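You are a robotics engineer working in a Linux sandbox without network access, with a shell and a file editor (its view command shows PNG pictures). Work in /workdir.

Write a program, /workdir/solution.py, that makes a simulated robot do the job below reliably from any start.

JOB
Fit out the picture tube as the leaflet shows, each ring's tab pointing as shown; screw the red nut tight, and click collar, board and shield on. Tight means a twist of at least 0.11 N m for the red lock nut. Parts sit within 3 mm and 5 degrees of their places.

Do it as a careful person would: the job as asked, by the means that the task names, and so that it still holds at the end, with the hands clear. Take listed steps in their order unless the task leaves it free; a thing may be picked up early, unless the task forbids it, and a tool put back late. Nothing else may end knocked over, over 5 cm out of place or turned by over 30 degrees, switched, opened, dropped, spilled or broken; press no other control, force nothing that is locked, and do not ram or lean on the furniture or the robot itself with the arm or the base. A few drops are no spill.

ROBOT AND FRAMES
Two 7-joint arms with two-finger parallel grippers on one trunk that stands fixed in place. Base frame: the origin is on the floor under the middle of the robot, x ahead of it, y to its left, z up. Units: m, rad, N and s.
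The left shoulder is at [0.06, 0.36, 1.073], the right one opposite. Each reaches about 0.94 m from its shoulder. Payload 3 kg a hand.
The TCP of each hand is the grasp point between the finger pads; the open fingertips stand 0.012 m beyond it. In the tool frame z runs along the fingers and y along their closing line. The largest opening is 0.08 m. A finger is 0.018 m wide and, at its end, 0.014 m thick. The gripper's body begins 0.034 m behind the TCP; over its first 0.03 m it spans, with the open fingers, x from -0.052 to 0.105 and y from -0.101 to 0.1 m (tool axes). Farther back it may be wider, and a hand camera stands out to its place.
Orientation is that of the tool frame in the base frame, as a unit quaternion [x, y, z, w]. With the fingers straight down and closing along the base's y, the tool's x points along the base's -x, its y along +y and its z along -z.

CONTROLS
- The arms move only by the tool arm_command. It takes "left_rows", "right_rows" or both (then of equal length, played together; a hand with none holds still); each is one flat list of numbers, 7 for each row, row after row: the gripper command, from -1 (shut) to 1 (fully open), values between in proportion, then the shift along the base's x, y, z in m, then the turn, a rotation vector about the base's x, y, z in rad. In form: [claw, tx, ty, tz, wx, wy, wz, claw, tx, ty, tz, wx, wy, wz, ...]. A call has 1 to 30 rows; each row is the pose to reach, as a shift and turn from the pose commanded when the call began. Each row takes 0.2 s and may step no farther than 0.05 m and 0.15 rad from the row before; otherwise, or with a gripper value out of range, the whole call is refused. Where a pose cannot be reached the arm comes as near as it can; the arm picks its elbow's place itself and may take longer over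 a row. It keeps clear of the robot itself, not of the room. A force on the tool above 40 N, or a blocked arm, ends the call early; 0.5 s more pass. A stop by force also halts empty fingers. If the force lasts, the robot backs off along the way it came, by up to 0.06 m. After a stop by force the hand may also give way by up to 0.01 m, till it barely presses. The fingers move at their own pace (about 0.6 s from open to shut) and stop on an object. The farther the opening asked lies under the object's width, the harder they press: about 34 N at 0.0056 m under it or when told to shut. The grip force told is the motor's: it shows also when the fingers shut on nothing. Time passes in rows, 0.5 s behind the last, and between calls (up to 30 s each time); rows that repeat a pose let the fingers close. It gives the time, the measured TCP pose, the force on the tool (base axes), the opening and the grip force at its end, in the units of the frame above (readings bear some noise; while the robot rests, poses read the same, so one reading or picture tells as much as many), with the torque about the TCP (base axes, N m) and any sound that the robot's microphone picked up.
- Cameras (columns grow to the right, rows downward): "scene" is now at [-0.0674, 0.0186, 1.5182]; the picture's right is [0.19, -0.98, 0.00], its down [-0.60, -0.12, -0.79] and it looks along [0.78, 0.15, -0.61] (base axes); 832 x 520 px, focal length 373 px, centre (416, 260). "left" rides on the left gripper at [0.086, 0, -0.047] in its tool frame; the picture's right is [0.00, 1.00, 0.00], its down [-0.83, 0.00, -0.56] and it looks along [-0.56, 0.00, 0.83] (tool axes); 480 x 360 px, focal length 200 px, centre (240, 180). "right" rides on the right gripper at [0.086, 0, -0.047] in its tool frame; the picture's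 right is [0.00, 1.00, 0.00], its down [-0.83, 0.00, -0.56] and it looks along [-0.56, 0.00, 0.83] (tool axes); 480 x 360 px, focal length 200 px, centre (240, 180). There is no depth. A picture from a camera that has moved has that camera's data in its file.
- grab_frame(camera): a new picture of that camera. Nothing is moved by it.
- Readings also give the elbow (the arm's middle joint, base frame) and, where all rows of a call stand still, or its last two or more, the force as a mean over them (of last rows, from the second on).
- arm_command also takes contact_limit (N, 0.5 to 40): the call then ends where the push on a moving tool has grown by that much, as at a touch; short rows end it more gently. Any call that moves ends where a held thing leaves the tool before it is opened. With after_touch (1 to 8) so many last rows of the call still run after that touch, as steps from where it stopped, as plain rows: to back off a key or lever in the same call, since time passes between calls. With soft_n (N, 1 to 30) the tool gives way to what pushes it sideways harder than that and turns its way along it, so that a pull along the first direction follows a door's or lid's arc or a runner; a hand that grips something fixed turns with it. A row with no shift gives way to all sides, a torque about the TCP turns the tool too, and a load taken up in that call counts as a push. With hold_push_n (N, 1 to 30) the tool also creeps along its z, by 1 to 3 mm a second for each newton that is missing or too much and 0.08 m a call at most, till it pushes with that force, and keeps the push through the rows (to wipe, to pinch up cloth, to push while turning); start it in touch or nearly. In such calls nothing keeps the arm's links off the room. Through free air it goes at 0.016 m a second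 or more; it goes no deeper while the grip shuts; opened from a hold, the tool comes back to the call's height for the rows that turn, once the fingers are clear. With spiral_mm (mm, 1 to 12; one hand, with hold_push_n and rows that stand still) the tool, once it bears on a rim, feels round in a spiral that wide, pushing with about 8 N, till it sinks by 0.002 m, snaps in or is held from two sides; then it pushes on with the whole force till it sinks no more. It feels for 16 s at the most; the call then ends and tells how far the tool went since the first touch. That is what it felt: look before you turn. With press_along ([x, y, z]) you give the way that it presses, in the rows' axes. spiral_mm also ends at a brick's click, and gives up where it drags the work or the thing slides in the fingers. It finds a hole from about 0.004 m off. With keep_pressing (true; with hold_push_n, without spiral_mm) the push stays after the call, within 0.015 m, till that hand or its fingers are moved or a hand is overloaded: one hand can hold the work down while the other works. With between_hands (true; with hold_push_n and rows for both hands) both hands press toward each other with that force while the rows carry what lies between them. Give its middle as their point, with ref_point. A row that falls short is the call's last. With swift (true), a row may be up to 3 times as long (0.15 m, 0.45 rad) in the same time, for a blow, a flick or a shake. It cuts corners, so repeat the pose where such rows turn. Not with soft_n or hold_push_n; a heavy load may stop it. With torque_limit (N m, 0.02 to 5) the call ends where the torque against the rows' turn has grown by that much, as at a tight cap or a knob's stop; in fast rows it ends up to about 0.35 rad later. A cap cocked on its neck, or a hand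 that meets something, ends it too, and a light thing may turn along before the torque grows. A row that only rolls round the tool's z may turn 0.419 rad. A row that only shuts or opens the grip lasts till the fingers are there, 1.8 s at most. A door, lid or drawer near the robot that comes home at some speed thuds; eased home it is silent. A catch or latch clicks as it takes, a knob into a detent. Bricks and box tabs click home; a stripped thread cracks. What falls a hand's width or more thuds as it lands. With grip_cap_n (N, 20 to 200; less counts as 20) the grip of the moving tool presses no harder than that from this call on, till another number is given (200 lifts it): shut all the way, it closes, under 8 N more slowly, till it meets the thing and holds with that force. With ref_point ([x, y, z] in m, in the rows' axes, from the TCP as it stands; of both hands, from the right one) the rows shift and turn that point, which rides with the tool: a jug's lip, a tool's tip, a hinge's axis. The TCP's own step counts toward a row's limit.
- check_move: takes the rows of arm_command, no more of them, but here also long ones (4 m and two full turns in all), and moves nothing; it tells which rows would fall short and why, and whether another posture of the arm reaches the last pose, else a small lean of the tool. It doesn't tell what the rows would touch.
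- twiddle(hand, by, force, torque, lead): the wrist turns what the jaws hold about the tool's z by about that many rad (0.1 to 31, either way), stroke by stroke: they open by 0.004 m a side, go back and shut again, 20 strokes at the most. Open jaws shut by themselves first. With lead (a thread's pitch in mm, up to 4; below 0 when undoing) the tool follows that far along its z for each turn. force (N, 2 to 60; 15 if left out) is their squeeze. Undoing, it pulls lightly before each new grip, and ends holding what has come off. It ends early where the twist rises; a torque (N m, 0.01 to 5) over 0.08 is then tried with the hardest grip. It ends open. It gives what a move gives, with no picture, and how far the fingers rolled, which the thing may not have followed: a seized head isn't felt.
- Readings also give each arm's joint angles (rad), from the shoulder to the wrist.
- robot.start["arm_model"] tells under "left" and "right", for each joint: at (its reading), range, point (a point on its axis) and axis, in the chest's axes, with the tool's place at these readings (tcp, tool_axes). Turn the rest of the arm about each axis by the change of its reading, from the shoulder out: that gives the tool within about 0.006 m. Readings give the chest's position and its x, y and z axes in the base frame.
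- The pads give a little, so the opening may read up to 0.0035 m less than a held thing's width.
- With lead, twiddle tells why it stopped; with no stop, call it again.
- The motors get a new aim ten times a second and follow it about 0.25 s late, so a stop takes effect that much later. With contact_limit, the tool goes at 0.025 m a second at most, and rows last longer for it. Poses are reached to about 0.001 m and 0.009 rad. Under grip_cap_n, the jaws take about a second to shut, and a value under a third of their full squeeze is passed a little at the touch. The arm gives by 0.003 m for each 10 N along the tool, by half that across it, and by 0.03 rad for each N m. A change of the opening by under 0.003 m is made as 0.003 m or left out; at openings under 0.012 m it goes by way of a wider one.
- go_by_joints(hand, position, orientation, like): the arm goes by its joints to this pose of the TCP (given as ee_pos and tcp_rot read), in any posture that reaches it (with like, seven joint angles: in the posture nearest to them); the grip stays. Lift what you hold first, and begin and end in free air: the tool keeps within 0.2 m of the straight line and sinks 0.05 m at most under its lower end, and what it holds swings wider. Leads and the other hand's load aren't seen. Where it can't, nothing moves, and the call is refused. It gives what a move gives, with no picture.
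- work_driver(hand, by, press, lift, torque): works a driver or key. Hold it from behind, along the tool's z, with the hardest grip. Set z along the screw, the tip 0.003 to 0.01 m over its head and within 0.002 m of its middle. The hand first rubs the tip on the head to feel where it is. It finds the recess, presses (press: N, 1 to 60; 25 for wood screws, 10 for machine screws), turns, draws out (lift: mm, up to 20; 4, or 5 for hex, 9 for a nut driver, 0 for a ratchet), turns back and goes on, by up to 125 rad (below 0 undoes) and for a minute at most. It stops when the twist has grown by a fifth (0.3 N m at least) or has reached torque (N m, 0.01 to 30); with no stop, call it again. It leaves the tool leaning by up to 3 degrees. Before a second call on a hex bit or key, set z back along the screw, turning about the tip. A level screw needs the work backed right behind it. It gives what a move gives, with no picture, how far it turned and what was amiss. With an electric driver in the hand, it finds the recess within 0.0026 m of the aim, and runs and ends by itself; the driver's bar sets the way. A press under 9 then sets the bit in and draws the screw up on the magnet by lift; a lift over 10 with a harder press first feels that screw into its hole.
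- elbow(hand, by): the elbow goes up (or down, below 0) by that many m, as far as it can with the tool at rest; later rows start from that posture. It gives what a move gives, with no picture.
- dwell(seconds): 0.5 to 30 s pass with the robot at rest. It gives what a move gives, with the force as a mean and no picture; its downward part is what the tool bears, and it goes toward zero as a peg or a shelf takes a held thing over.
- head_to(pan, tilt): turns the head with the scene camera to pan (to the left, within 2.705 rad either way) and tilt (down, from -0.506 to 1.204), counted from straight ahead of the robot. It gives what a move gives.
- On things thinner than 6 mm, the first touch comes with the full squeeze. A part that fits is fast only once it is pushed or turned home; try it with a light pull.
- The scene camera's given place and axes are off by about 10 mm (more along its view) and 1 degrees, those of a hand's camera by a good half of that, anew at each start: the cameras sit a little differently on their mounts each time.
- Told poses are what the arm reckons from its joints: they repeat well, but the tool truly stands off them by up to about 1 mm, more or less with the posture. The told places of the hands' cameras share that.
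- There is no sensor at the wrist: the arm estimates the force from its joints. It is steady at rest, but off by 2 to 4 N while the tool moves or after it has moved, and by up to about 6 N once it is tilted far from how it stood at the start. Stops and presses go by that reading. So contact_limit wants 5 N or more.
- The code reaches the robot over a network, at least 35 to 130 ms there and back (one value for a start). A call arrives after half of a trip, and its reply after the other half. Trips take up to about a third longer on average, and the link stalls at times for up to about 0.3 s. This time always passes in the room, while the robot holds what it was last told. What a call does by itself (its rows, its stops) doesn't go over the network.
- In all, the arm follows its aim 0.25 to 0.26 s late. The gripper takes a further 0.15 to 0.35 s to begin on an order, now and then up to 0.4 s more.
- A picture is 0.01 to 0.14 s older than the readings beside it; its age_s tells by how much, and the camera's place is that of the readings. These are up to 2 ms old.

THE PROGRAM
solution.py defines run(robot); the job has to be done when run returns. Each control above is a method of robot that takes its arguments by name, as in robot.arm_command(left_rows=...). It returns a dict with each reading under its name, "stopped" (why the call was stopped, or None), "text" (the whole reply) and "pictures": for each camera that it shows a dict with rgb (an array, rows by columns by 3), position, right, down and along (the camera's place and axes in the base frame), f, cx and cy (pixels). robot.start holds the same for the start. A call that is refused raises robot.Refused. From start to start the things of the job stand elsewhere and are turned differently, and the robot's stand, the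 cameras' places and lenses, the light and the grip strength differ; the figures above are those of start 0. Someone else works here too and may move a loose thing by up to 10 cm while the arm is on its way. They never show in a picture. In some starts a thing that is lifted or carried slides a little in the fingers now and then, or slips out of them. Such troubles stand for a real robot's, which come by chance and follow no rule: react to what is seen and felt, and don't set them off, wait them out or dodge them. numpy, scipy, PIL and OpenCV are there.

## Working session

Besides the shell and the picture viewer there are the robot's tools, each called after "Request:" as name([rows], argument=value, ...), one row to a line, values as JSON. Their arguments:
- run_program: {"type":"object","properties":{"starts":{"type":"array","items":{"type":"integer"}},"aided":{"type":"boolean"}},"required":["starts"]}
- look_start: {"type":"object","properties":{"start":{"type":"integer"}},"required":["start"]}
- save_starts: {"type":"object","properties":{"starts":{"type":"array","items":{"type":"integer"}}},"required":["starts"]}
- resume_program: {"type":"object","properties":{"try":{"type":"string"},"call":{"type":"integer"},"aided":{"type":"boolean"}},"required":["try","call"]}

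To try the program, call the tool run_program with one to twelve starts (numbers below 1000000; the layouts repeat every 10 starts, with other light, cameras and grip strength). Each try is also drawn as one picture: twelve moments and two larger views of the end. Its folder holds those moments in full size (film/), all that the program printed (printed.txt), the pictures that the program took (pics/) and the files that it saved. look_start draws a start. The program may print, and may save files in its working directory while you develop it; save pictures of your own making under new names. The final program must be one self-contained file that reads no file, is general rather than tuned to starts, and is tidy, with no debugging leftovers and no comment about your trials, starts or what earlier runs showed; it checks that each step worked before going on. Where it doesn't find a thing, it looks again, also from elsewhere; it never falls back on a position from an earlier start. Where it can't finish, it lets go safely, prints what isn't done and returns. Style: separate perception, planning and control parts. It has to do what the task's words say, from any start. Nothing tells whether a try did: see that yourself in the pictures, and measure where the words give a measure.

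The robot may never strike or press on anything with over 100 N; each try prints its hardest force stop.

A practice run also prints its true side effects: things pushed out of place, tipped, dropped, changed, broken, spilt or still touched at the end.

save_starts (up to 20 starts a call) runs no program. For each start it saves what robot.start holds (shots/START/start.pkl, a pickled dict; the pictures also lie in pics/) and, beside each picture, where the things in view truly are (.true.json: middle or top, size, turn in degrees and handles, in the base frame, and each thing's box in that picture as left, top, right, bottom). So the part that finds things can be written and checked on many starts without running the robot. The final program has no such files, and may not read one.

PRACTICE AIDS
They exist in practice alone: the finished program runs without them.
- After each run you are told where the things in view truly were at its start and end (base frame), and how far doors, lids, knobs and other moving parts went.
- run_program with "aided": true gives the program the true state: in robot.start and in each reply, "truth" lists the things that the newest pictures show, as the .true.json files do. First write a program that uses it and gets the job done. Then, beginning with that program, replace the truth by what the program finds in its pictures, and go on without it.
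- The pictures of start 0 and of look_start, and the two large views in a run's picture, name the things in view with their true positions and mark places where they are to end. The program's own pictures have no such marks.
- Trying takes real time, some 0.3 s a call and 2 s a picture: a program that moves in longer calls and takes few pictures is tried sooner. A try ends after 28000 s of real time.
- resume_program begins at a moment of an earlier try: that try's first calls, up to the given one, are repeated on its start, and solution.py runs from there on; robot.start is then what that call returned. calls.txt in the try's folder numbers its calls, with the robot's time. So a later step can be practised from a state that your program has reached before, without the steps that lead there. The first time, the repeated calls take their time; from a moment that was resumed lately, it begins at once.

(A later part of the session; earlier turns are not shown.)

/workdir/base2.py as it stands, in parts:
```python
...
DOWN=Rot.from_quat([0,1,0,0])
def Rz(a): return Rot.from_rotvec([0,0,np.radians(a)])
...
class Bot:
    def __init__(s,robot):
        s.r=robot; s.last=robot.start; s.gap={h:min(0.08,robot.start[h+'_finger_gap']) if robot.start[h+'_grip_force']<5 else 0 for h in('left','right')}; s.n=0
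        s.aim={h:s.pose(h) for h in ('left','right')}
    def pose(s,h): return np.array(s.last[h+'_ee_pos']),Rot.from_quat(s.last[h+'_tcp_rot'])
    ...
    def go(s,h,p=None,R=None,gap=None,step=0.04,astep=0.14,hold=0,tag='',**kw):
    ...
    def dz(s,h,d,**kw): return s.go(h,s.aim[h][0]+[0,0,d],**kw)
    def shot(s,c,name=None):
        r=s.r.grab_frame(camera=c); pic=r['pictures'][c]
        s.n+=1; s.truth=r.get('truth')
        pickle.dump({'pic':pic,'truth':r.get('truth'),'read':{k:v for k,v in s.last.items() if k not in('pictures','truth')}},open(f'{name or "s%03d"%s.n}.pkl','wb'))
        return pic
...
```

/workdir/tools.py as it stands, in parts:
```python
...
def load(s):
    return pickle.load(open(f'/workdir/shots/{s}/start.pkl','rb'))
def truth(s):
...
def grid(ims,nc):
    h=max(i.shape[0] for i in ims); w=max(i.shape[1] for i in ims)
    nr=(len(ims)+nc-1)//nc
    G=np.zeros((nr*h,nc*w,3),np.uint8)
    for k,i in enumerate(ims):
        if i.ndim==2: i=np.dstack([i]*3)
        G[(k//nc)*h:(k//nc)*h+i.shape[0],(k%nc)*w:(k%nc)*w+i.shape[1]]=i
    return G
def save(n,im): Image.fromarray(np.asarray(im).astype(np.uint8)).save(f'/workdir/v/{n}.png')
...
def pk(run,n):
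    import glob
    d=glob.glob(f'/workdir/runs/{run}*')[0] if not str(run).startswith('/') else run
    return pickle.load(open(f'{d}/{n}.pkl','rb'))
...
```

View /workdir/start0/pics/000_scene.png

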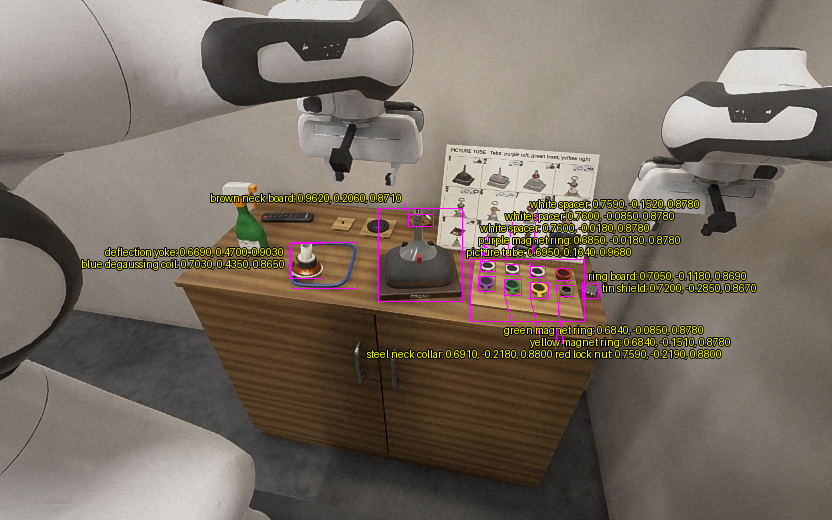

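```bash
cd /workdir && cat runs/010_start1/printed.txt | tail -30; tail -8 runs/010_start1/calls.txt; python3 -c "
from tools import *
for t in truth(1): print(t)
s=load(1); print(s.keys()); print(s['arm_model']['left'])
"
```

```text
   T white spacer [0.728, 0.195, 1.01] -139.0 0 [1.008, 1.012]
l grip err[ 0.2 -0.  -0.1] [ 0.6845 -0.0505  0.8874] F [0.1, 0.1, 2.4] gap 0.0413 36.9 []
   T green magnet ring [0.72, 0.195, 1.091] -94.0 0 [1.089, 1.093]
l down err[ 0.4 -0.2  0. ] [0.7281 0.1948 1.0432] F [1.7, -0.9, 0.7] gap 0.0413 36.5 []
   T green magnet ring [0.72, 0.196, 1.015] -94.0 0 [1.012, 1.017]
r  err[-0.6  0.   7.4] [ 0.6334 -0.005   0.8804] F [-0.3, -0.5, 0.8] gap 0.0376 37.2 ["stopped in row 9 (right hand): the force on the tool changed by as much as was asked; the commanded pose now lies on the row's line, as far along as t"]
   T white spacer [0.633, -0.005, 0.87] -121.0 0 [0.868, 0.872]
l  err[ 0.7 -0.3  8.3] [ 0.6337 -0.0053  0.8803] F [1.5, 0.6, 1.0] gap 0.0503 0.1 ["stopped in row 8 (left hand): the force on the tool changed by as much as was asked; the commanded pose now lies on the row's line, as far along as th"]
l grip err[-0.2 -0.2 -0.3] [ 0.6335 -0.0055  0.8804] F [0.6, 0.6, 0.4] gap 0.0376 37.1 []
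   T white spacer [0.728, 0.195, 1.01] -139.0 0 [1.008, 1.012]
l down err[-0.4  0.5  0.2] [0.7273 0.1955 1.0434] F [-0.1, -0.2, -0.3] gap 0.0376 37.4 []
   T white spacer [0.727, 0.196, 1.01] -139.0 0 [1.008, 1.012]
l grip err[-0.6  0.5  0.1] [ 0.6877 -0.116   0.8876] F [0.6, 1.3, -0.8] gap 0.0413 37.0 []
   T yellow magnet ring [0.727, 0.189, 1.091] -5.0 0 [1.088, 1.093]
l down err[-0.4 -0.1 -0.4] [0.7273 0.1949 1.0428] F [1.0, 1.9, 2.9] gap 0.0413 37.0 []
   T yellow magnet ring [0.727, 0.189, 1.023] -4.0 0 [1.021, 1.025]
r  err[1.  0.2 7.3] [ 0.635  -0.0048  0.8803] F [-0.4, -1.8, 3.2] gap 0.0376 37.1 ["stopped in row 9 (right hand): the force on the tool changed by as much as was asked; the commanded pose now lies on the row's line, as far along as t"]
   T white spacer [0.634, -0.005, 0.87] -121.0 0 [0.868, 0.872]
l  err[-0.3  0.4  8.7] [ 0.6337 -0.0046  0.8807] F [1.3, 0.7, 3.1] gap 0.0503 0.1 ["stopped in row 8 (left hand): the force on the tool changed by as much as was asked; the commanded pose now lies on the row's line, as far along as th"]
l grip err[-0.2 -0.2 -0.2] [ 0.6335 -0.0048  0.8809] F [0.9, 0.4, 2.2] gap 0.0378 37.2 []
   T white spacer [0.728, 0.194, 1.091] -147.0 4 [1.087, 1.094]
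l down err[-0.2  0.   6.9] [0.7275 0.195  1.0501] F [-1.4, 0.4, 1.3] gap 0.0378 37.0 ["stopped in row 12 (left hand): the force on the tool changed by as much as was asked; the commanded pose now lies on the row's line, as far along as t"]
   T white spacer [0.728, 0.195, 1.01] -140.0 0 [1.008, 1.012]
r  err[-0.5  0.1  7.5] [ 0.6335 -0.0049  0.8805] F [2.3, -0.7, 2.6] gap 0.039 36.9 ["stopped in row 9 (right hand): the force on the tool changed by as much as was asked; the commanded pose now lies on the row's line, as far along as t"]
   T red lock nut [0.633, -0.005, 0.872] -31.0 0 [0.868, 0.877]
l  err[-0.1 -0.3  8.7] [ 0.6329 -0.0053  0.8807] F [-0.3, 1.0, 4.0] gap 0.0528 0.0 ["stopped in row 8 (left hand): the force on the tool changed by as much as was asked; the commanded pose now lies on the row's line, as far along as th"]
l grip err[ 0.1  0.1 -0.4] [ 0.633  -0.0052  0.8807] F [-0.6, 0.9, 2.8] gap 0.039 37.3 []
   T red lock nut [0.728, 0.195, 1.092] -39.0 0 [1.088, 1.097]
l down err[0.2 0.  2.9] [0.7279 0.195  1.0461] F [0.4, -0.7, 1.3] gap 0.039 37.0 ["stopped in row 12 (left hand): the force on the tool changed by as much as was asked; the commanded pose now lies on the row's line, as far along as t"]
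   T red lock nut [0.728, 0.195, 1.038] -39.0 0 [1.034, 1.043]
150 210.8 s arm_command
151 212.6 s arm_command
152 214.0 s arm_command
153 215.5 s arm_command
154 217.7 s arm_command
155 217.7 s grab_frame
156 220.9 s arm_command
157 220.9 s grab_frame
{'name': 'picture tube', 'centre': [0.728, 0.195, 0.968], 'size': [0.212, 0.172, 0.216], 'yaw': -94.0, 'tilt': 0, 'foot_top_z': [0.86, 1.076], 'box': [343, 213, 423, 292]}
{'name': 'blue degaussing coil', 'centre': [0.674, 0.44, 0.865], 'size': [0.206, 0.165, 0.014], 'yaw': 84.0, 'tilt': 0, 'foot_top_z': [0.858, 0.872], 'box': [263, 256, 340, 295]}
{'name': 'deflection yoke', 'centre': [0.704, 0.483, 0.898], 'size': [0.085, 0.086, 0.082], 'yaw': -58.0, 'tilt': 4, 'foot_top_z': [0.854, 0.942], 'box': [278, 244, 308, 277]}
{'name': 'purple magnet ring', 'centre': [0.672, 0.016, 0.878], 'size': [0.042, 0.057, 0.004], 'yaw': -86.0, 'tilt': 0, 'foot_top_z': [0.876, 0.88], 'box': [435, 274, 449, 288]}
{'name': 'white spacer', 'centre': [0.747, 0.021, 0.878], 'size': [0.038, 0.038, 0.004], 'yaw': -86.0, 'tilt': 0, 'foot_top_z': [0.876, 0.88], 'box': [435, 261, 448, 270]}
{'name': 'green magnet ring', 'centre': [0.677, -0.051, 0.878], 'size': [0.042, 0.057, 0.004], 'yaw': -86.0, 'tilt': 0, 'foot_top_z': [0.876, 0.88], 'box': [458, 275, 472, 289]}
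{'name': 'white spacer', 'centre': [0.752, -0.045, 0.878], 'size': [0.038, 0.038, 0.004], 'yaw': -86.0, 'tilt': 0, 'foot_top_z': [0.876, 0.88], 'box': [457, 262, 470, 270]}
{'name': 'yellow magnet ring', 'centre': [0.681, -0.117, 0.878], 'size': [0.042, 0.057, 0.004], 'yaw': -86.0, 'tilt': 0, 'foot_top_z': [0.876, 0.88], 'box': [480, 276, 496, 290]}
{'name': 'white spacer', 'centre': [0.756, -0.112, 0.878], 'size': [0.038, 0.038, 0.004], 'yaw': -86.0, 'tilt': 0, 'foot_top_z': [0.876, 0.88], 'box': [479, 262, 492, 271]}
{'name': 'red lock nut', 'centre': [0.761, -0.179, 0.88], 'size': [0.039, 0.039, 0.009], 'yaw': 4.0, 'tilt': 0, 'foot_top_z': [0.876, 0.885], 'box': [500, 261, 514, 272]}
{'name': 'steel neck collar', 'centre': [0.693, -0.183, 0.88], 'size': [0.031, 0.031, 0.009], 'yaw': 4.0, 'tilt': 0, 'foot_top_z': [0.876, 0.885], 'box': [505, 277, 517, 286]}
{'name': 'brown neck board', 'centre': [0.827, 0.472, 0.871], 'size': [0.056, 0.066, 0.023], 'yaw': 143.0, 'tilt': 0, 'foot_top_z': [0.86, 0.883], 'box': [298, 234, 323, 250]}
{'name': 'tin shield', 'centre': [0.588, -0.262, 0.867], 'size': [0.038, 0.028, 0.014], 'yaw': -68.0, 'tilt': 0, 'foot_top_z': [0.86, 0.873], 'box': [535, 307, 555, 320]}
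{'name': 'ring board', 'centre': [0.699, -0.082, 0.869], 'size': [0.27, 0.185, 0.019], 'yaw': -86.0, 'tilt': 0, 'foot_top_z': [0.86, 0.878], 'box': [430, 260, 528, 306]}
{'name': 'leaflet', 'centre': [0.936, -0.075, 0.993], 'size': [0.42, 0.193, 0.265], 'yaw': -90.0, 'tilt': 0, 'foot_top_z': [0.86, 1.125], 'box': [409, 157, 548, 258]}
dict_keys(['stopped', 'text', 'time', 'left_ee_pos', 'left_tcp_rot', 'left_contact_force', 'left_moment', 'left_finger_gap', 'left_grip_force', 'left_joint angles', 'left_elbow', 'right_ee_pos', 'right_tcp_rot', 'right_contact_force', 'right_moment', 'right_finger_gap', 'right_grip_force', 'right_joint angles', 'right_elbow', 'chest position', 'chest axes', 'head pan, tilt', 'pictures', 'arm_model'])
{'at': [0.19705, -0.15341, 0.08954, 2.06926, 0.01414, 1.22452, 0.2796], 'range': [[-2.86234, 2.86234], [-1.72788, 1.72788], [-2.86234, 2.86234], [0.10472, 3.03687], [-2.86234, 2.86234], [-0.57596, 3.12414], [-3.64774, 2.07694]], 'point': [[0.06, 0.36, 0.0], [0.06, 0.36, 0.0], [0.0127, 0.3695, 0.3123], [0.0908, 0.3463, 0.3248], [0.4645, 0.2374, 0.2724], [0.4645, 0.2374, 0.2724], [0.5491, 0.213, 0.1654]], 'axis': [[0.0, 0.0, -1.0], [0.1958, 0.9806, 0.0], [0.1498, -0.0299, -0.9883], [0.2817, 0.9594, 0.0137], [-0.9041, 0.2606, 0.3388], [0.2771, 0.9609, 0.0003], [-0.0007, -0.0001, 1.0]], 'slides': [False, False, False, False, False, False, False], 'tcp': [0.5492, 0.213, 0.0654], 'tool_axes': [[-1.0, 0.0012, -0.0007], [0.0012, 1.0, 0.0001], [0.0007, 0.0001, -1.0]]}
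```

```bash
cd /workdir && cat > exp.py <<'EOF'
def run(robot):
    b=Bot(robot); L='left'; Rr='right'
    N=np.array([0.7277,0.195,0.86]); ty=-94
    b.last=robot.dwell(seconds=0.5) 
EOF
python3 - <<'EOF'
import re
s=open('/workdir/base2.py').read()
s=s.replace("s.r=robot; s.last=robot.start; s.gap={h:min(0.08,robot.start[h+'_finger_gap']) if robot.start[h+'_grip_force']<5 else 0 for h in('left','right')}; s.n=0",
"s.r=robot; s.last=st=robot.start if 'left_ee_pos' in robot.start else robot.dwell(seconds=0.5); s.gap={h:min(0.08,st[h+'_finger_gap']) if st[h+'_grip_force']<5 else 0 for h in('left','right')}; s.n=0")
open('/workdir/base2.py','w').write(s)
EOF
cat > exp.py <<'EOF'
def run(robot):
    b=Bot(robot); L='left'; Rr='right'
    N=np.array([0.7277,0.195,0.86]); ty=-94
    def tellall():
        for t in b.truth:
            if np.linalg.norm(np.array(t['centre'])[:2]-N[:2])<0.03: print('   T',t['name'],t['centre'],t['yaw'],t['tilt'],t['foot_top_z'])
    def tw(**k):
        b.last=robot.twiddle(hand=L,**k); print('TW',k,'\n',b.last['text'][:900]); print([x for x in b.last if not x.startswith(('left_','right_'))])
        b.aim[L]=b.pose(L); b.gap[L]=b.last['left_finger_gap']; b.shot(L); tellall()
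    b.go(L,gap=0.05,hold=1); b.shot(L); tellall()
    b.dz(L,0.002)
    tw(by=3.0,force=15,torque=0.15,lead=1.0)
    tw(by=6.0,force=15,torque=0.15,lead=1.0)
    tw(by=15.0,force=15,torque=0.15,lead=1.0)
    b.dz(L,0.06); b.shot(L,'nut_done'); tellall()
EOF
cat base2.py exp.py > solution.py
```

```text
(no output)
```

Request:
resume_program(try="010_start1", call=157, aided=true)

```text
start 1: the program ran to its end; ended at 312 s after 11 calls; force stops 0; side effects: none; picture: runs/011_start1/film.png
truly, at the start (base frame, m): picture tube middle [0.728, 0.195, 0.968], turned -94.0 degrees; blue degaussing coil middle [0.674, 0.44, 0.865], turned 84.0 degrees; deflection yoke middle [0.704, 0.483, 0.898], turned -58.0 degrees; purple magnet ring middle [0.672, 0.016, 0.878], turned -86.0 degrees; white spacer middle [0.747, 0.021, 0.878], turned -86.0 degrees; green magnet ring middle [0.677, -0.051, 0.878], turned -86.0 degrees; white spacer middle [0.752, -0.045, 0.878], turned -86.0 degrees; yellow magnet ring middle [0.681, -0.117, 0.878], turned -86.0 degrees; white spacer middle [0.756, -0.112, 0.878], turned -86.0 degrees; red lock nut middle [0.761, -0.179, 0.88], turned 4.0 degrees; steel neck collar middle [0.693, -0.183, 0.88], turned 4.0 degrees; brown neck board middle [0.827, 0.472, 0.871], turned 143.0 degrees; tin shield middle [0.588, -0.262, 0.867], turned -68.0 degrees; ring board middle [0.699, -0.082, 0.869], turned -86.0 degrees; leaflet middle [0.936, -0.075, 0.993], turned -90.0 degrees
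truly, at the end (base frame, m): picture tube middle [0.728, 0.195, 0.968], turned -94.0 degrees; blue degaussing coil middle [0.727, 0.195, 0.887], turned 85.0 degrees; deflection yoke middle [0.727, 0.195, 0.999], turned -94.0 degrees; purple magnet ring middle [0.728, 0.202, 1.006], turned 177.0 degrees; green magnet ring middle [0.72, 0.196, 1.015], turned -93.0 degrees; yellow magnet ring middle [0.728, 0.188, 1.023], turned -4.0 degrees; white spacer middle [0.728, 0.195, 1.027], turned -148.0 degrees; red lock nut middle [0.728, 0.195, 1.034], turned -41.0 degrees; steel neck collar middle [0.693, -0.183, 0.88], turned 4.0 degrees; brown neck board middle [0.827, 0.472, 0.871], turned 143.0 degrees; tin shield middle [0.588, -0.262, 0.867], turned -68.0 degrees; ring board middle [0.699, -0.083, 0.869], turned -86.0 degrees; yoke rest middle [0.91, 0.335, 0.87], turned -90.0 degrees; leaflet middle [0.936, -0.075, 0.993], turned -90.0 degrees; board rest middle [0.91, 0.455, 0.868], turned -90.0 degrees
truly, parts that move: right door of the cupboard turns from 0 (shut) to 110 (open) degrees: 0 at the start, 0 to 0 on the way, 0 at the end
, 0.195, 1.027] -150.0 0 [1.025, 1.029]
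   T red lock nut [0.728, 0.195, 1.036] 166.0 0 [1.032, 1.041]
TW {'by': 15.0, 'force': 15, 'torque': 0.15, 'lead': 1.0} 
 time: 311.4
left_ee_pos: [0.728, 0.1948, 1.0454]
left_tcp_rot: [0.932, 0.362, 0.002, -0.002]
left_contact_force: [0.5, -1.5, 0.3]
left_mean force: [0.53, -1.53, 0.33]
left_moment: [0.04, 0.1, 0.11]
left_finger_gap: 0.0598
left_grip_force: 0.0
left_joint angles: [-0.143, 0.501, 0.489, 1.497, -0.25, 1.204, -2.018]
left_elbow: [0.279, 0.353, 1.3151]
right_ee_pos: [0.5502, -0.2492, 0.9997]
right_tcp_rot: [-0.036, 0.999, 0.0, -0.001]
right_contact_force: [0.1, -0.6, -0.2]
right_mean force: [0.09, -0.44, -0.48]
right_moment: [0.05, 0.01, 0.02]
right_finger_gap: 0.0501
right_grip_force: 0.0
right_joint angles: [0.372, -0.044, -0.148, 2.318, -0.009, 0.869, 0.157]
right_elbow: [0.1271, -0.347, 1.3919]
chest position: [0.0001, -0.0001, 1.073]
chest axes: [[1.0, 0.0, 0.0], [0.0, 1.0, 0.0], [0.0, 0.0, 1.0]]
head pan, tilt: [0.11, 0.634]
fingers rolled: 9.634
strokes: 5
stopped: the twist at the wris
['stopped', 'text', 'time', 'chest position', 'chest axes', 'head pan, tilt', 'fingers rolled', 'strokes', 'truth', 'pictures']
   T picture tube [0.728, 0.195, 0.968] -94.0 0 [0.86, 1.076]
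   T blue degaussing coil [0.727, 0.195, 0.887] 85.0 0 [0.88, 0.894]
   T deflection yoke [0.727, 0.195, 0.999] -94.0 0 [0.958, 1.04]
   T purple magnet ring [0.728, 0.202, 1.006] 177.0 0 [1.004, 1.008]
   T white spacer [0.728, 0.195, 1.01] -129.0 0 [1.008, 1.012]
   T green magnet ring [0.72, 0.196, 1.015] -93.0 0 [1.012, 1.017]
   T white spacer [0.728, 0.195, 1.019] -129.0 0 [1.017, 1.021]
   T yellow magnet ring [0.728, 0.188, 1.023] -4.0 0 [1.021, 1.025]
   T white spacer [0.728, 0.195, 1.027] -148.0 0 [1.025, 1.029]
   T red lock nut [0.728, 0.195, 1.034] -41.0 0 [1.029, 1.038]
   T picture tube [0.728, 0.195, 0.968] -94.0 0 [0.86, 1.076]
   T blue degaussing coil [0.727, 0.195, 0.887] 85.0 0 [0.88, 0.894]
   T deflection yoke [0.727, 0.195, 0.999] -94.0 0 [0.958, 1.04]
   T purple magnet ring [0.728, 0.202, 1.006] 177.0 0 [1.004, 1.008]
   T white spacer [0.728, 0.195, 1.01] -129.0 0 [1.008, 1.012]
   T green magnet ring [0.72, 0.196, 1.015] -93.0 0 [1.012, 1.017]
   T white spacer [0.728, 0.195, 1.019] -129.0 0 [1.017, 1.021]
   T yellow magnet ring [0.728, 0.188, 1.023] -4.0 0 [1.021, 1.025]
   T white spacer [0.728, 0.195, 1.027] -148.0 0 [1.025, 1.029]
   T red lock nut [0.728, 0.195, 1.034] -41.0 0 [1.029, 1.038]
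```

```bash
cd /workdir; grep -v -E '^(right_|chest|head|left_joint|left_elbow|   T (pic|blue|defl))' runs/011_start1/printed.txt; cat runs/011_start1/calls.txt | tail -14
```

```text
   T purple magnet ring [0.729, 0.202, 1.006] 176.0 0 [1.004, 1.008]
   T white spacer [0.728, 0.196, 1.01] -129.0 0 [1.008, 1.012]
   T green magnet ring [0.72, 0.196, 1.015] -94.0 0 [1.012, 1.017]
   T white spacer [0.728, 0.195, 1.019] -129.0 0 [1.017, 1.021]
   T yellow magnet ring [0.728, 0.189, 1.023] -4.0 0 [1.021, 1.025]
   T white spacer [0.729, 0.195, 1.027] -149.0 0 [1.025, 1.029]
   T red lock nut [0.728, 0.195, 1.038] -39.0 0 [1.034, 1.043]
TW {'by': 3.0, 'force': 15, 'torque': 0.15, 'lead': 1.0} 
 time: 230.9
left_ee_pos: [0.728, 0.1959, 1.0477]
left_tcp_rot: [0.999, 0.032, 0.002, -0.002]
left_contact_force: [-0.1, -1.5, -0.1]
left_mean force: [0.28, -1.44, -0.23]
left_moment: [0.04, -0.15, 0.04]
left_finger_gap: 0.0603
left_grip_force: 0.0
fingers rolled: 3.002
strokes: 2
['stopped', 'text', 'time', 'chest position', 'chest axes', 'head pan, tilt', 'fingers rolled', 'strokes', 'truth', 'pictures']
   T purple magnet ring [0.728, 0.202, 1.006] 176.0 0 [1.004, 1.008]
   T white spacer [0.727, 0.195, 1.01] -130.0 0 [1.008, 1.012]
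   T green magnet ring [0.72, 0.196, 1.015] -94.0 0 [1.012, 1.017]
   T white spacer [0.727, 0.195, 1.019] -130.0 0 [1.017, 1.021]
   T yellow magnet ring [0.727, 0.188, 1.023] -4.0 0 [1.021, 1.025]
   T white spacer [0.728, 0.195, 1.027] -149.0 0 [1.025, 1.029]
   T red lock nut [0.728, 0.195, 1.038] 149.0 0 [1.033, 1.042]
TW {'by': 6.0, 'force': 15, 'torque': 0.15, 'lead': 1.0} 
 time: 261.0
left_ee_pos: [0.7277, 0.1949, 1.0468]
left_tcp_rot: [0.985, 0.172, 0.002, -0.002]
left_contact_force: [1.0, 0.0, 1.2]
left_mean force: [0.88, 0.26, 1.37]
left_moment: [-0.16, -0.03, 0.17]
left_finger_gap: 0.0604
left_grip_force: 0.0
fingers rolled: 6.004
strokes: 3
['stopped', 'text', 'time', 'chest position', 'chest axes', 'head pan, tilt', 'fingers rolled', 'strokes', 'truth', 'pictures']
   T purple magnet ring [0.728, 0.202, 1.006] 175.0 0 [1.004, 1.008]
   T white spacer [0.727, 0.195, 1.01] -130.0 0 [1.008, 1.012]
   T green magnet ring [0.72, 0.196, 1.015] -95.0 0 [1.012, 1.017]
   T white spacer [0.727, 0.195, 1.019] -130.0 0 [1.017, 1.021]
   T yellow magnet ring [0.727, 0.188, 1.023] -5.0 0 [1.021, 1.025]
   T white spacer [0.728, 0.195, 1.027] -150.0 0 [1.025, 1.029]
   T red lock nut [0.728, 0.195, 1.036] 166.0 0 [1.032, 1.041]
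TW {'by': 15.0, 'force': 15, 'torque': 0.15, 'lead': 1.0} 
 time: 311.4
left_ee_pos: [0.728, 0.1948, 1.0454]
left_tcp_rot: [0.932, 0.362, 0.002, -0.002]
left_contact_force: [0.5, -1.5, 0.3]
left_mean force: [0.53, -1.53, 0.33]
left_moment: [0.04, 0.1, 0.11]
left_finger_gap: 0.0598
left_grip_force: 0.0
fingers rolled: 9.634
strokes: 5
stopped: the twist at the wris
['stopped', 'text', 'time', 'chest position', 'chest axes', 'head pan, tilt', 'fingers rolled', 'strokes', 'truth', 'pictures']
   T purple magnet ring [0.728, 0.202, 1.006] 177.0 0 [1.004, 1.008]
   T white spacer [0.728, 0.195, 1.01] -129.0 0 [1.008, 1.012]
   T green magnet ring [0.72, 0.196, 1.015] -93.0 0 [1.012, 1.017]
   T white spacer [0.728, 0.195, 1.019] -129.0 0 [1.017, 1.021]
   T yellow magnet ring [0.728, 0.188, 1.023] -4.0 0 [1.021, 1.025]
   T white spacer [0.728, 0.195, 1.027] -148.0 0 [1.025, 1.029]
   T red lock nut [0.728, 0.195, 1.034] -41.0 0 [1.029, 1.038]
   T purple magnet ring [0.728, 0.202, 1.006] 177.0 0 [1.004, 1.008]
   T white spacer [0.728, 0.195, 1.01] -129.0 0 [1.008, 1.012]
   T green magnet ring [0.72, 0.196, 1.015] -93.0 0 [1.012, 1.017]
   T white spacer [0.728, 0.195, 1.019] -129.0 0 [1.017, 1.021]
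   T yellow magnet ring [0.728, 0.188, 1.023] -4.0 0 [1.021, 1.025]
   T white spacer [0.728, 0.195, 1.027] -148.0 0 [1.025, 1.029]
   T red lock nut [0.728, 0.195, 1.034] -41.0 0 [1.029, 1.038]
155 216.8 s grab_frame
156 220.0 s arm_command
157 220.1 s grab_frame
158 221.4 s arm_command
159 221.4 s grab_frame
160 222.2 s arm_command
161 230.9 s twiddle
162 230.9 s grab_frame
163 261.0 s twiddle
164 261.0 s grab_frame
165 311.4 s twiddle
166 311.4 s grab_frame
167 312.4 s arm_command
168 312.4 s grab_frame
```

```bash
cd /workdir
cat > exp.py <<'EOF'
def run(robot):
    b=Bot(robot); L='left'; Rr='right'
    N=np.array([0.7277,0.195,0.86]); ty=-94
    spot=np.array([0.634,-0.005,0.868])
    def find(name,near):
        return min((t for t in b.truth if name in t['name']),key=lambda t:np.linalg.norm(np.array(t['centre'])[:2]-near[:2]))
    def tell(name,near=N):
        t=find(name,np.array(near)); print('   T',t['name'],t['centre'],t['yaw'],t['tilt'],t['foot_top_z']); return t
    def extra(): print('   X',[l for l in b.last['text'].split('\n') if not l.startswith(('left_','right_','chest','head'))], b.last['left_ee_pos'], b.last['left_contact_force'])
    b.go(L,[N[0],N[1],1.0455],step=0.02,gap=0.052)
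    b.last=robot.twiddle(hand=L,by=3.0,force=15,torque=0.15,lead=1.5); extra(); b.aim[L]=b.pose(L); b.gap[L]=0.06
    b.dz(L,0.07); b.shot(L,'nut_done'); tell('nut')
    b.go(L,[0.6,0.2,1.15],DOWN)
    def relay(name,c,w,z,yaw,yaw2):
        Rg=Rz(yaw)*DOWN
        b.go(Rr,[c[0],c[1],0.96],Rg,gap=w+0.014); b.shot(Rr,name+'_pre'); b.go(Rr,[c[0],c[1],0.90],Rg); b.go(Rr,[c[0],c[1],z],Rg,step=0.005)
        b.go(Rr,gap=0,hold=1,tag='grip'); b.dz(Rr,0.025,step=0.01); b.shot(Rr,name+'_held')
        b.go(Rr,spot+[0,0,0.05],Rz(yaw2)*DOWN)
        b.go(Rr,spot+[0,0,0.005],contact_limit=6,step=0.005); b.go(Rr,gap=w+0.012,hold=1); b.dz(Rr,0.06); b.go(Rr,[0.55,-0.25,1.0])
    def fetch(name,w,yaw,up):
        b.go(L,[0.6,0.05,1.12],DOWN,gap=w+0.012); b.go(L,spot+[0,0,0.05],Rz(yaw)*DOWN); b.shot(L,name+'_flat'); t=tell(name,spot)
        c=np.array(t['centre'])
        b.go(L,[c[0],c[1],0.872],contact_limit=6,step=0.005); b.dz(L,up)
        b.go(L,gap=0,hold=1,tag='grip'); b.dz(L,0.03,step=0.01); b.go(L,[0.6,0.05,1.12])
    def press(name,n,**k):
        b.last=robot.arm_command(left_rows=[-1,0,0,0,0,0,0]*10,hold_push_n=n,**k); extra(); b.aim[L]=b.pose(L); b.shot(L); tell(name)
    relay('collar',[0.693,-0.183],0.032,0.8875,4,4); fetch('collar',0.032,4,0.0004)
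    b.go(L,[N[0],N[1],1.10],Rz(-4)*DOWN,step=0.025); b.shot(L,'collar_over'); tell('collar')
    b.go(L,[N[0],N[1],1.044],contact_limit=6,step=0.004,tag='down'); extra(); b.shot(L,'collar_low'); tell('collar')
    press('collar',12); press('collar',20); press('collar',28)
    b.go(L,gap=0.045,hold=1); b.dz(L,0.07); b.shot(L,'collar_done'); tell('collar')
    # board
    c=np.array([0.827,0.472]); yb=143; a=np.radians(yb); c=c+0.006*np.array([-np.sin(a),np.cos(a)])
    Rg=Rz(-127)*DOWN
    b.go(L,[0.75,0.42,1.12],Rg,gap=0.075); b.go(L,[c[0],c[1],0.94]); b.shot(L,'board_pre'); tell('neck board',c)
    b.go(L,[c[0],c[1],0.8745],step=0.01,contact_limit=6); b.go(L,gap=0,hold=1,tag='grip'); b.shot(L,'board_grip'); tell('neck board',c)
    b.dz(L,0.03,step=0.01); b.go(L,[0.76,0.40,1.12]); b.go(L,[N[0],N[1],1.12],Rz(-4)*DOWN,step=0.025); b.shot(L,'board_over'); tell('neck board')
    b.go(L,[N[0],N[1],1.07],contact_limit=6,step=0.004,tag='down'); extra(); b.shot(L,'board_low'); tell('neck board')
    press('neck board',12,spiral_mm=4); press('neck board',20); press('neck board',28)
    b.go(L,gap=0.075,hold=1); b.dz(L,0.05); b.shot(L,'board_done'); tell('neck board')
    b.go(L,[0.6,0.2,1.15],DOWN)
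    relay('shield',[0.588,-0.262],0.028,0.8765,22-90,4-90); fetch('shield',0.028,4-90,0.004)
    b.go(L,[N[0],N[1],1.125],Rz(-94)*DOWN,step=0.025); b.shot(L,'shield_over'); tell('shield')
    b.go(L,[N[0],N[1],1.085],contact_limit=6,step=0.004,tag='down'); extra(); b.shot(L,'shield_low'); tell('shield')
    press('shield',12,spiral_mm=3); press('shield',20); press('shield',28)
    b.go(L,gap=0.045,hold=1); b.dz(L,0.04); b.shot(L,'shield_done'); tell('shield')
    b.go(L,[0.6,0.2,1.15],DOWN); b.shot(L,'all_done')
EOF
cat base2.py exp.py > solution.py
```

```text
(no output)
```

Request:
resume_program(try="011_start1", call=168, aided=true)

```text
start 1: the program ran to its end; ended at 475 s after 95 calls; force stops 0; side effects: none; picture: runs/012_start1/film.png
truly, at the start (base frame, m): picture tube middle [0.728, 0.195, 0.968], turned -94.0 degrees; blue degaussing coil middle [0.674, 0.44, 0.865], turned 84.0 degrees; deflection yoke middle [0.704, 0.483, 0.898], turned -58.0 degrees; purple magnet ring middle [0.672, 0.016, 0.878], turned -86.0 degrees; white spacer middle [0.747, 0.021, 0.878], turned -86.0 degrees; green magnet ring middle [0.677, -0.051, 0.878], turned -86.0 degrees; white spacer middle [0.752, -0.045, 0.878], turned -86.0 degrees; yellow magnet ring middle [0.681, -0.117, 0.878], turned -86.0 degrees; white spacer middle [0.756, -0.112, 0.878], turned -86.0 degrees; red lock nut middle [0.761, -0.179, 0.88], turned 4.0 degrees; steel neck collar middle [0.693, -0.183, 0.88], turned 4.0 degrees; brown neck board middle [0.827, 0.472, 0.871], turned 143.0 degrees; tin shield middle [0.588, -0.262, 0.867], turned -68.0 degrees; ring board middle [0.699, -0.082, 0.869], turned -86.0 degrees; leaflet middle [0.936, -0.075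, 0.993], turned -90.0 degrees
truly, at the end (base frame, m): picture tube middle [0.728, 0.195, 0.968], turned -94.0 degrees; blue degaussing coil middle [0.727, 0.195, 0.887], turned 85.0 degrees; deflection yoke middle [0.727, 0.196, 0.999], turned -92.0 degrees; purple magnet ring middle [0.728, 0.203, 1.006], turned 178.0 degrees; green magnet ring middle [0.72, 0.196, 1.015], turned -92.0 degrees; yellow magnet ring middle [0.728, 0.189, 1.023], turned -2.0 degrees; white spacer middle [0.728, 0.196, 1.027], turned -147.0 degrees; red lock nut middle [0.728, 0.196, 1.034], turned -42.0 degrees; steel neck collar middle [0.728, 0.195, 1.045], turned -4.0 degrees; brown neck board middle [0.728, 0.195, 1.076], turned -94.0 degrees; tin shield middle [0.723, 0.196, 1.089], turned -93.0 degrees; ring board middle [0.7, -0.082, 0.869], turned -86.0 degrees; leaflet middle [0.936, -0.075, 0.993], turned -90.0 degrees; yoke rest middle [0.91, 0.335, 0.87], turned -90.0 degrees
truly, parts that move: small spray bottle trigger turns from 0 (shut) to 20 (open) degrees: -0 at the start, -0 to -0 on the way, -0 at the end; right door of the cupboard turns from 0 (shut) to 110 (open) degrees: 0 at the start, 0 to 0 on the way, 0 at the end
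0', "left joints allow a turn about the tool's z of: [4.189, -1.92]"] [0.7338, 0.1947, 1.0797] [-2.5, 3.2, 27.9]
   T brown neck board [0.728, 0.195, 1.076] -94.0 0 [1.065, 1.088]
l  err[  0.    0.4 -17.5] [0.7338 0.1951 1.1122] F [2.9, 0.7, 0.0] gap 0.0748 0.0 []
   T brown neck board [0.728, 0.195, 1.076] -94.0 0 [1.065, 1.088]
r grip err[-0.5  0.1 -0.7] [ 0.5875 -0.2619  0.8758] F [0.4, -1.1, 1.7] gap 0.0273 36.5 []
r  err[ 0.1  0.  10.8] [ 0.6341 -0.005   0.8838] F [0.9, -0.9, -0.2] gap 0.0273 37.3 ["stopped in row 10 (right hand): the force on the tool changed by as much as was asked; the commanded pose now lies on the row's line, as far along as "]
   T tin shield [0.635, -0.004, 0.875] -86.0 0 [0.868, 0.881]
l  err[ 0.  -0.8 16.6] [ 0.635  -0.0048  0.8886] F [0.0, 0.5, 0.6] gap 0.0399 0.1 ["stopped in row 9 (left hand): the force on the tool changed by as much as was asked; the commanded pose now lies on the row's line, as far along as th"]
l grip err[-1.1  0.1 -0.5] [ 0.6339 -0.0047  0.8921] F [0.5, -0.8, -1.3] gap 0.0271 36.6 []
   T tin shield [0.726, 0.195, 1.108] -94.0 1 [1.101, 1.115]
l down err[-1.   0.6 22.1] [0.7267 0.1956 1.1071] F [1.3, 2.1, 3.0] gap 0.0271 36.8 ["stopped in row 7 (left hand): the force on the tool changed by as much as was asked; the commanded pose now lies on the row's line, as far along as th"]
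   X ['time: 446.6', "left joints allow a turn about the tool's z of: [2.443, -3.491]", "stopped in row 7 (left hand): the force on the tool changed by as much as was asked; the commanded pose now lies on the row's line, as far along as the tool got"] [0.7267, 0.1956, 1.1071] [1.3, 2.1, 3.0]
   T tin shield [0.726, 0.196, 1.091] -94.0 0 [1.084, 1.097]
   X ['time: 463.8', "left joints allow a turn about the tool's z of: [2.618, -3.491]", 'the left tool went since the first touch: [-0.0037, 0.001, -0.0034]'] [0.7226, 0.1966, 1.1038] [4.2, -1.7, 7.7]
   T tin shield [0.723, 0.196, 1.089] -93.0 5 [1.081, 1.097]
   X ['time: 466.4', "left joints allow a turn about the tool's z of: [2.618, -3.491]"] [0.7217, 0.1967, 1.1007] [-1.4, 0.3, 21.4]
   T tin shield [0.722, 0.196, 1.089] -93.0 6 [1.081, 1.097]
   X ['time: 469.0', "left joints allow a turn about the tool's z of: [2.618, -3.491]"] [0.7218, 0.1967, 1.1006] [-1.1, 0.6, 28.2]
   T tin shield [0.722, 0.196, 1.089] -93.0 6 [1.081, 1.097]
l  err[  0.    1.5 -17.9] [0.7218 0.1982 1.1227] F [0.3, 0.4, -2.0] gap 0.0451 0.1 []
   T tin shield [0.723, 0.196, 1.089] -93.0 9 [1.08, 1.097]
```

```bash
cd /workdir; cat runs/012_start1/printed.txt | cut -c1-420; cat runs/012_start1/calls.txt | sed -n '168,265p' | awk '{printf "%s:%s:%s ", $1,$2,$4}'
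```

```text
   X ['time: 326.8', 'fingers rolled: 0.035', 'strokes: 2', 'stopped: the twist at the wrist rose to the torque asked for'] [0.7274, 0.1943, 1.0457] [1.1, -0.2, 0.8]
   T red lock nut [0.728, 0.196, 1.034] -42.0 0 [1.029, 1.038]
r grip err[-0.8 -1.3  0.3] [ 0.6922 -0.1843  0.8878] F [0.6, -1.3, 1.1] gap 0.0304 36.3 []
r  err[-0.8 -1.  10.6] [ 0.6332 -0.006   0.8836] F [-0.5, -0.1, 1.9] gap 0.0301 37.3 ["stopped in row 10 (right hand): the force on the tool changed by as much as was asked; the commanded pose now lies on the row's line, as far along as "]
   T steel neck collar [0.634, -0.006, 0.872] 4.0 0 [0.868, 0.877]
l  err[-0.3 -0.3  8.7] [ 0.6337 -0.0063  0.8807] F [1.0, 0.5, 0.7] gap 0.0439 0.0 ["stopped in row 10 (left hand): the force on the tool changed by as much as was asked; the commanded pose now lies on the row's line, as far along as t"]
l grip err[-0.1  0.7 -0.6] [ 0.6336 -0.0056  0.8805] F [1.0, 0.3, 0.2] gap 0.0304 37.0 []
   T steel neck collar [0.727, 0.196, 1.089] -4.0 0 [1.084, 1.093]
l down err[ 0.4  0.6 13.1] [0.7281 0.1956 1.0571] F [-1.1, 1.6, 2.8] gap 0.0301 36.0 ["stopped in row 13 (left hand): the force on the tool changed by as much as was asked; the commanded pose now lies on the row's line, as far along as t"]
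   X ['time: 364.7', "left joints allow a turn about the tool's z of: [4.189, -1.92]", "stopped in row 13 (left hand): the force on the tool changed by as much as was asked; the commanded pose now lies on the row's line, as far along as the tool got"] [0.7281, 0.1956, 1.0571] [-1.1, 1.6, 2.8]
   T steel neck collar [0.728, 0.196, 1.046] -4.0 0 [1.042, 1.051]
   X ['time: 367.3', "left joints allow a turn about the tool's z of: [4.189, -1.92]"] [0.7282, 0.1954, 1.057] [-3.0, 2.4, 12.3]
   T steel neck collar [0.728, 0.195, 1.046] -4.0 0 [1.041, 1.05]
   X ['time: 369.9', "left joints allow a turn about the tool's z of: [4.189, -1.92]"] [0.7283, 0.1953, 1.0567] [-4.8, 3.3, 19.9]
   T steel neck collar [0.728, 0.195, 1.046] -4.0 0 [1.041, 1.05]
   X ['time: 372.5', "left joints allow a turn about the tool's z of: [4.189, -1.92]", 'heard: snap'] [0.7279, 0.1954, 1.0557] [-6.9, 3.7, 26.5]
   T steel neck collar [0.728, 0.195, 1.045] -4.0 0 [1.04, 1.049]
l  err[  0.   -0.1 -15.5] [0.7279 0.1953 1.1102] F [0.5, 0.3, -1.2] gap 0.0451 0.0 []
   T steel neck collar [0.728, 0.195, 1.045] -4.0 0 [1.04, 1.049]
   T brown neck board [0.827, 0.472, 0.871] 143.0 0 [0.86, 0.883]
l grip err[0.  0.3 0.2] [0.8234 0.4675 0.8747] F [1.1, 1.9, 1.9] gap 0.055 35.8 []
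   T brown neck board [0.827, 0.472, 0.871] 143.0 0 [0.86, 0.883]
   T brown neck board [0.722, 0.196, 1.117] -94.0 0 [1.105, 1.128]
l down err[ 0.1  0.1 20.4] [0.7278 0.1951 1.0904] F [0.3, -0.9, 1.3] gap 0.055 36.6 ["stopped in row 10 (left hand): the force on the tool changed by as much as was asked; the commanded pose now lies on the row's line, as far along as t"]
   X ['time: 395.5', "left joints allow a turn about the tool's z of: [4.189, -1.92]", "stopped in row 10 (left hand): the force on the tool changed by as much as was asked; the commanded pose now lies on the row's line, as far along as the tool got"] [0.7278, 0.1951, 1.0904] [0.3, -0.9, 1.3]
   T brown neck board [0.722, 0.196, 1.087] -94.0 0 [1.076, 1.099]
   X ['time: 402.8', "left joints allow a turn about the tool's z of: [4.189, -1.92]", 'the left tool went since the first touch: [0.006, -0.0007, -0.0096]', 'stopped in row 10 (left hand): it sank and bears again, or is held from two sides; the commanded pose is now the measured one'] [0.7334, 0.1945, 1.081] [2.2, 0.5, 1.7]
   T brown neck board [0.728, 0.195, 1.078] -94.0 0 [1.066, 1.089]
   X ['time: 405.4', "left joints allow a turn about the tool's z of: [4.189, -1.92]", 'heard: snap'] [0.7337, 0.1947, 1.0798] [-0.8, 2.4, 20.0]
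   T brown neck board [0.728, 0.195, 1.076] -94.0 0 [1.065, 1.088]
   X ['time: 408.0', "left joints allow a turn about the tool's z of: [4.189, -1.92]"] [0.7338, 0.1947, 1.0797] [-2.5, 3.2, 27.9]
   T brown neck board [0.728, 0.195, 1.076] -94.0 0 [1.065, 1.088]
l  err[  0.    0.4 -17.5] [0.7338 0.1951 1.1122] F [2.9, 0.7, 0.0] gap 0.0748 0.0 []
   T brown neck board [0.728, 0.195, 1.076] -94.0 0 [1.065, 1.088]
r grip err[-0.5  0.1 -0.7] [ 0.5875 -0.2619  0.8758] F [0.4, -1.1, 1.7] gap 0.0273 36.5 []
r  err[ 0.1  0.  10.8] [ 0.6341 -0.005   0.8838] F [0.9, -0.9, -0.2] gap 0.0273 37.3 ["stopped in row 10 (right hand): the force on the tool changed by as much as was asked; the commanded pose now lies on the row's line, as far along as "]
   T tin shield [0.635, -0.004, 0.875] -86.0 0 [0.868, 0.881]
l  err[ 0.  -0.8 16.6] [ 0.635  -0.0048  0.8886] F [0.0, 0.5, 0.6] gap 0.0399 0.1 ["stopped in row 9 (left hand): the force on the tool changed by as much as was asked; the commanded pose now lies on the row's line, as far along as th"]
l grip err[-1.1  0.1 -0.5] [ 0.6339 -0.0047  0.8921] F [0.5, -0.8, -1.3] gap 0.0271 36.6 []
   T tin shield [0.726, 0.195, 1.108] -94.0 1 [1.101, 1.115]
l down err[-1.   0.6 22.1] [0.7267 0.1956 1.1071] F [1.3, 2.1, 3.0] gap 0.0271 36.8 ["stopped in row 7 (left hand): the force on the tool changed by as much as was asked; the commanded pose now lies on the row's line, as far along as th"]
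   X ['time: 446.6', "left joints allow a turn about the tool's z of: [2.443, -3.491]", "stopped in row 7 (left hand): the force on the tool changed by as much as was asked; the commanded pose now lies on the row's line, as far along as the tool got"] [0.7267, 0.1956, 1.1071] [1.3, 2.1, 3.0]
   T tin shield [0.726, 0.196, 1.091] -94.0 0 [1.084, 1.097]
   X ['time: 463.8', "left joints allow a turn about the tool's z of: [2.618, -3.491]", 'the left tool went since the first touch: [-0.0037, 0.001, -0.0034]'] [0.7226, 0.1966, 1.1038] [4.2, -1.7, 7.7]
   T tin shield [0.723, 0.196, 1.089] -93.0 5 [1.081, 1.097]
   X ['time: 466.4', "left joints allow a turn about the tool's z of: [2.618, -3.491]"] [0.7217, 0.1967, 1.1007] [-1.4, 0.3, 21.4]
   T tin shield [0.722, 0.196, 1.089] -93.0 6 [1.081, 1.097]
   X ['time: 469.0', "left joints allow a turn about the tool's z of: [2.618, -3.491]"] [0.7218, 0.1967, 1.1006] [-1.1, 0.6, 28.2]
   T tin shield [0.722, 0.196, 1.089] -93.0 6 [1.081, 1.097]
l  err[  0.    1.5 -17.9] [0.7218 0.1982 1.1227] F [0.3, 0.4, -2.0] gap 0.0451 0.1 []
   T tin shield [0.723, 0.196, 1.089] -93.0 9 [1.08, 1.097]
168:312.4:grab_frame 169:313.6:arm_command 170:326.8:twiddle 171:327.8:arm_command 172:327.8:grab_frame 173:332.3:arm_command 174:334.8:arm_command 175:334.8:grab_frame 176:335.8:arm_command 177:336.9:arm_command 178:338.3:arm_command 179:339.4:arm_command 180:339.4:grab_frame 181:341.0:arm_command 182:343.5:arm_command 183:344.8:arm_command 184:345.8:arm_command 185:347.9:arm_command 186:349.2:arm_command 187:351.0:arm_command 188:351.0:grab_frame 189:353.6:arm_command 190:354.4:arm_command 191:356.2:arm_command 192:357.6:arm_command 193:359.3:arm_command 194:361.5:arm_command 195:361.5:grab_frame 196:364.7:arm_command 197:364.8:grab_frame 198:367.3:arm_command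 199:367.4:grab_frame 200:369.9:arm_command 201:370.0:grab_frame 202:372.5:arm_command 203:372.6:grab_frame 204:374.5:arm_command 205:375.5:arm_command 206:375.5:grab_frame 207:379.3:arm_command 208:381.0:arm_command 209:381.1:grab_frame 210:384.2:arm_command 211:386.1:arm_command 212:386.1:grab_frame 213:387.5:arm_command 214:389.2:arm_command 215:393.0:arm_command 216:393.0:grab_frame 217:395.5:arm_command 218:395.6:grab_frame 219:402.8:arm_command 220:402.9:grab_frame 221:405.4:arm_command 222:405.5:grab_frame 223:408.0:arm_command 224:408.1:grab_frame 225:410.2:arm_command 226:411.2:arm_command 227:411.2:grab_frame 228:413.3:arm_command 229:415.7:arm_command 230:415.7:grab_frame 231:416.7:arm_command 232:418.2:arm_command 233:419.6:arm_command 234:420.7:arm_command 235:420.8:grab_frame 236:423.0:arm_command 237:425.4:arm_command 238:426.6:arm_command 239:427.5:arm_command 240:429.5:arm_command 241:431.6:arm_command 242:435.1:arm_command 243:435.1:grab_frame 244:437.5:arm_command 245:438.3:arm_command 246:439.4:arm_command 247:440.8:arm_command 248:442.5:arm_command 249:444.7:arm_command 250:444.7:grab_frame 251:446.6:arm_command 252:446.6:grab_frame 253:463.8:arm_command 254:463.8:grab_frame 255:466.4:arm_command 256:466.4:grab_frame 257:469.0:arm_command 258:469.0:grab_frame 259:471.3:arm_command 260:472.2:arm_command 261:472.3:grab_frame 262:475.2:arm_command 263:475.2:grab_frame 
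```

```bash
cd /workdir && python3 -c "
from tools import *
ims=[pk('012',n)['pic']['rgb'] for n in ['collar_over','collar_low','collar_done','board_pre','board_grip','board_over','board_low','board_done','shield_flat','shield_over','shield_low','shield_done']]
save('a',grid([i[90:360,90:390] for i in ims],4))
"
```

```text
(no output)
```

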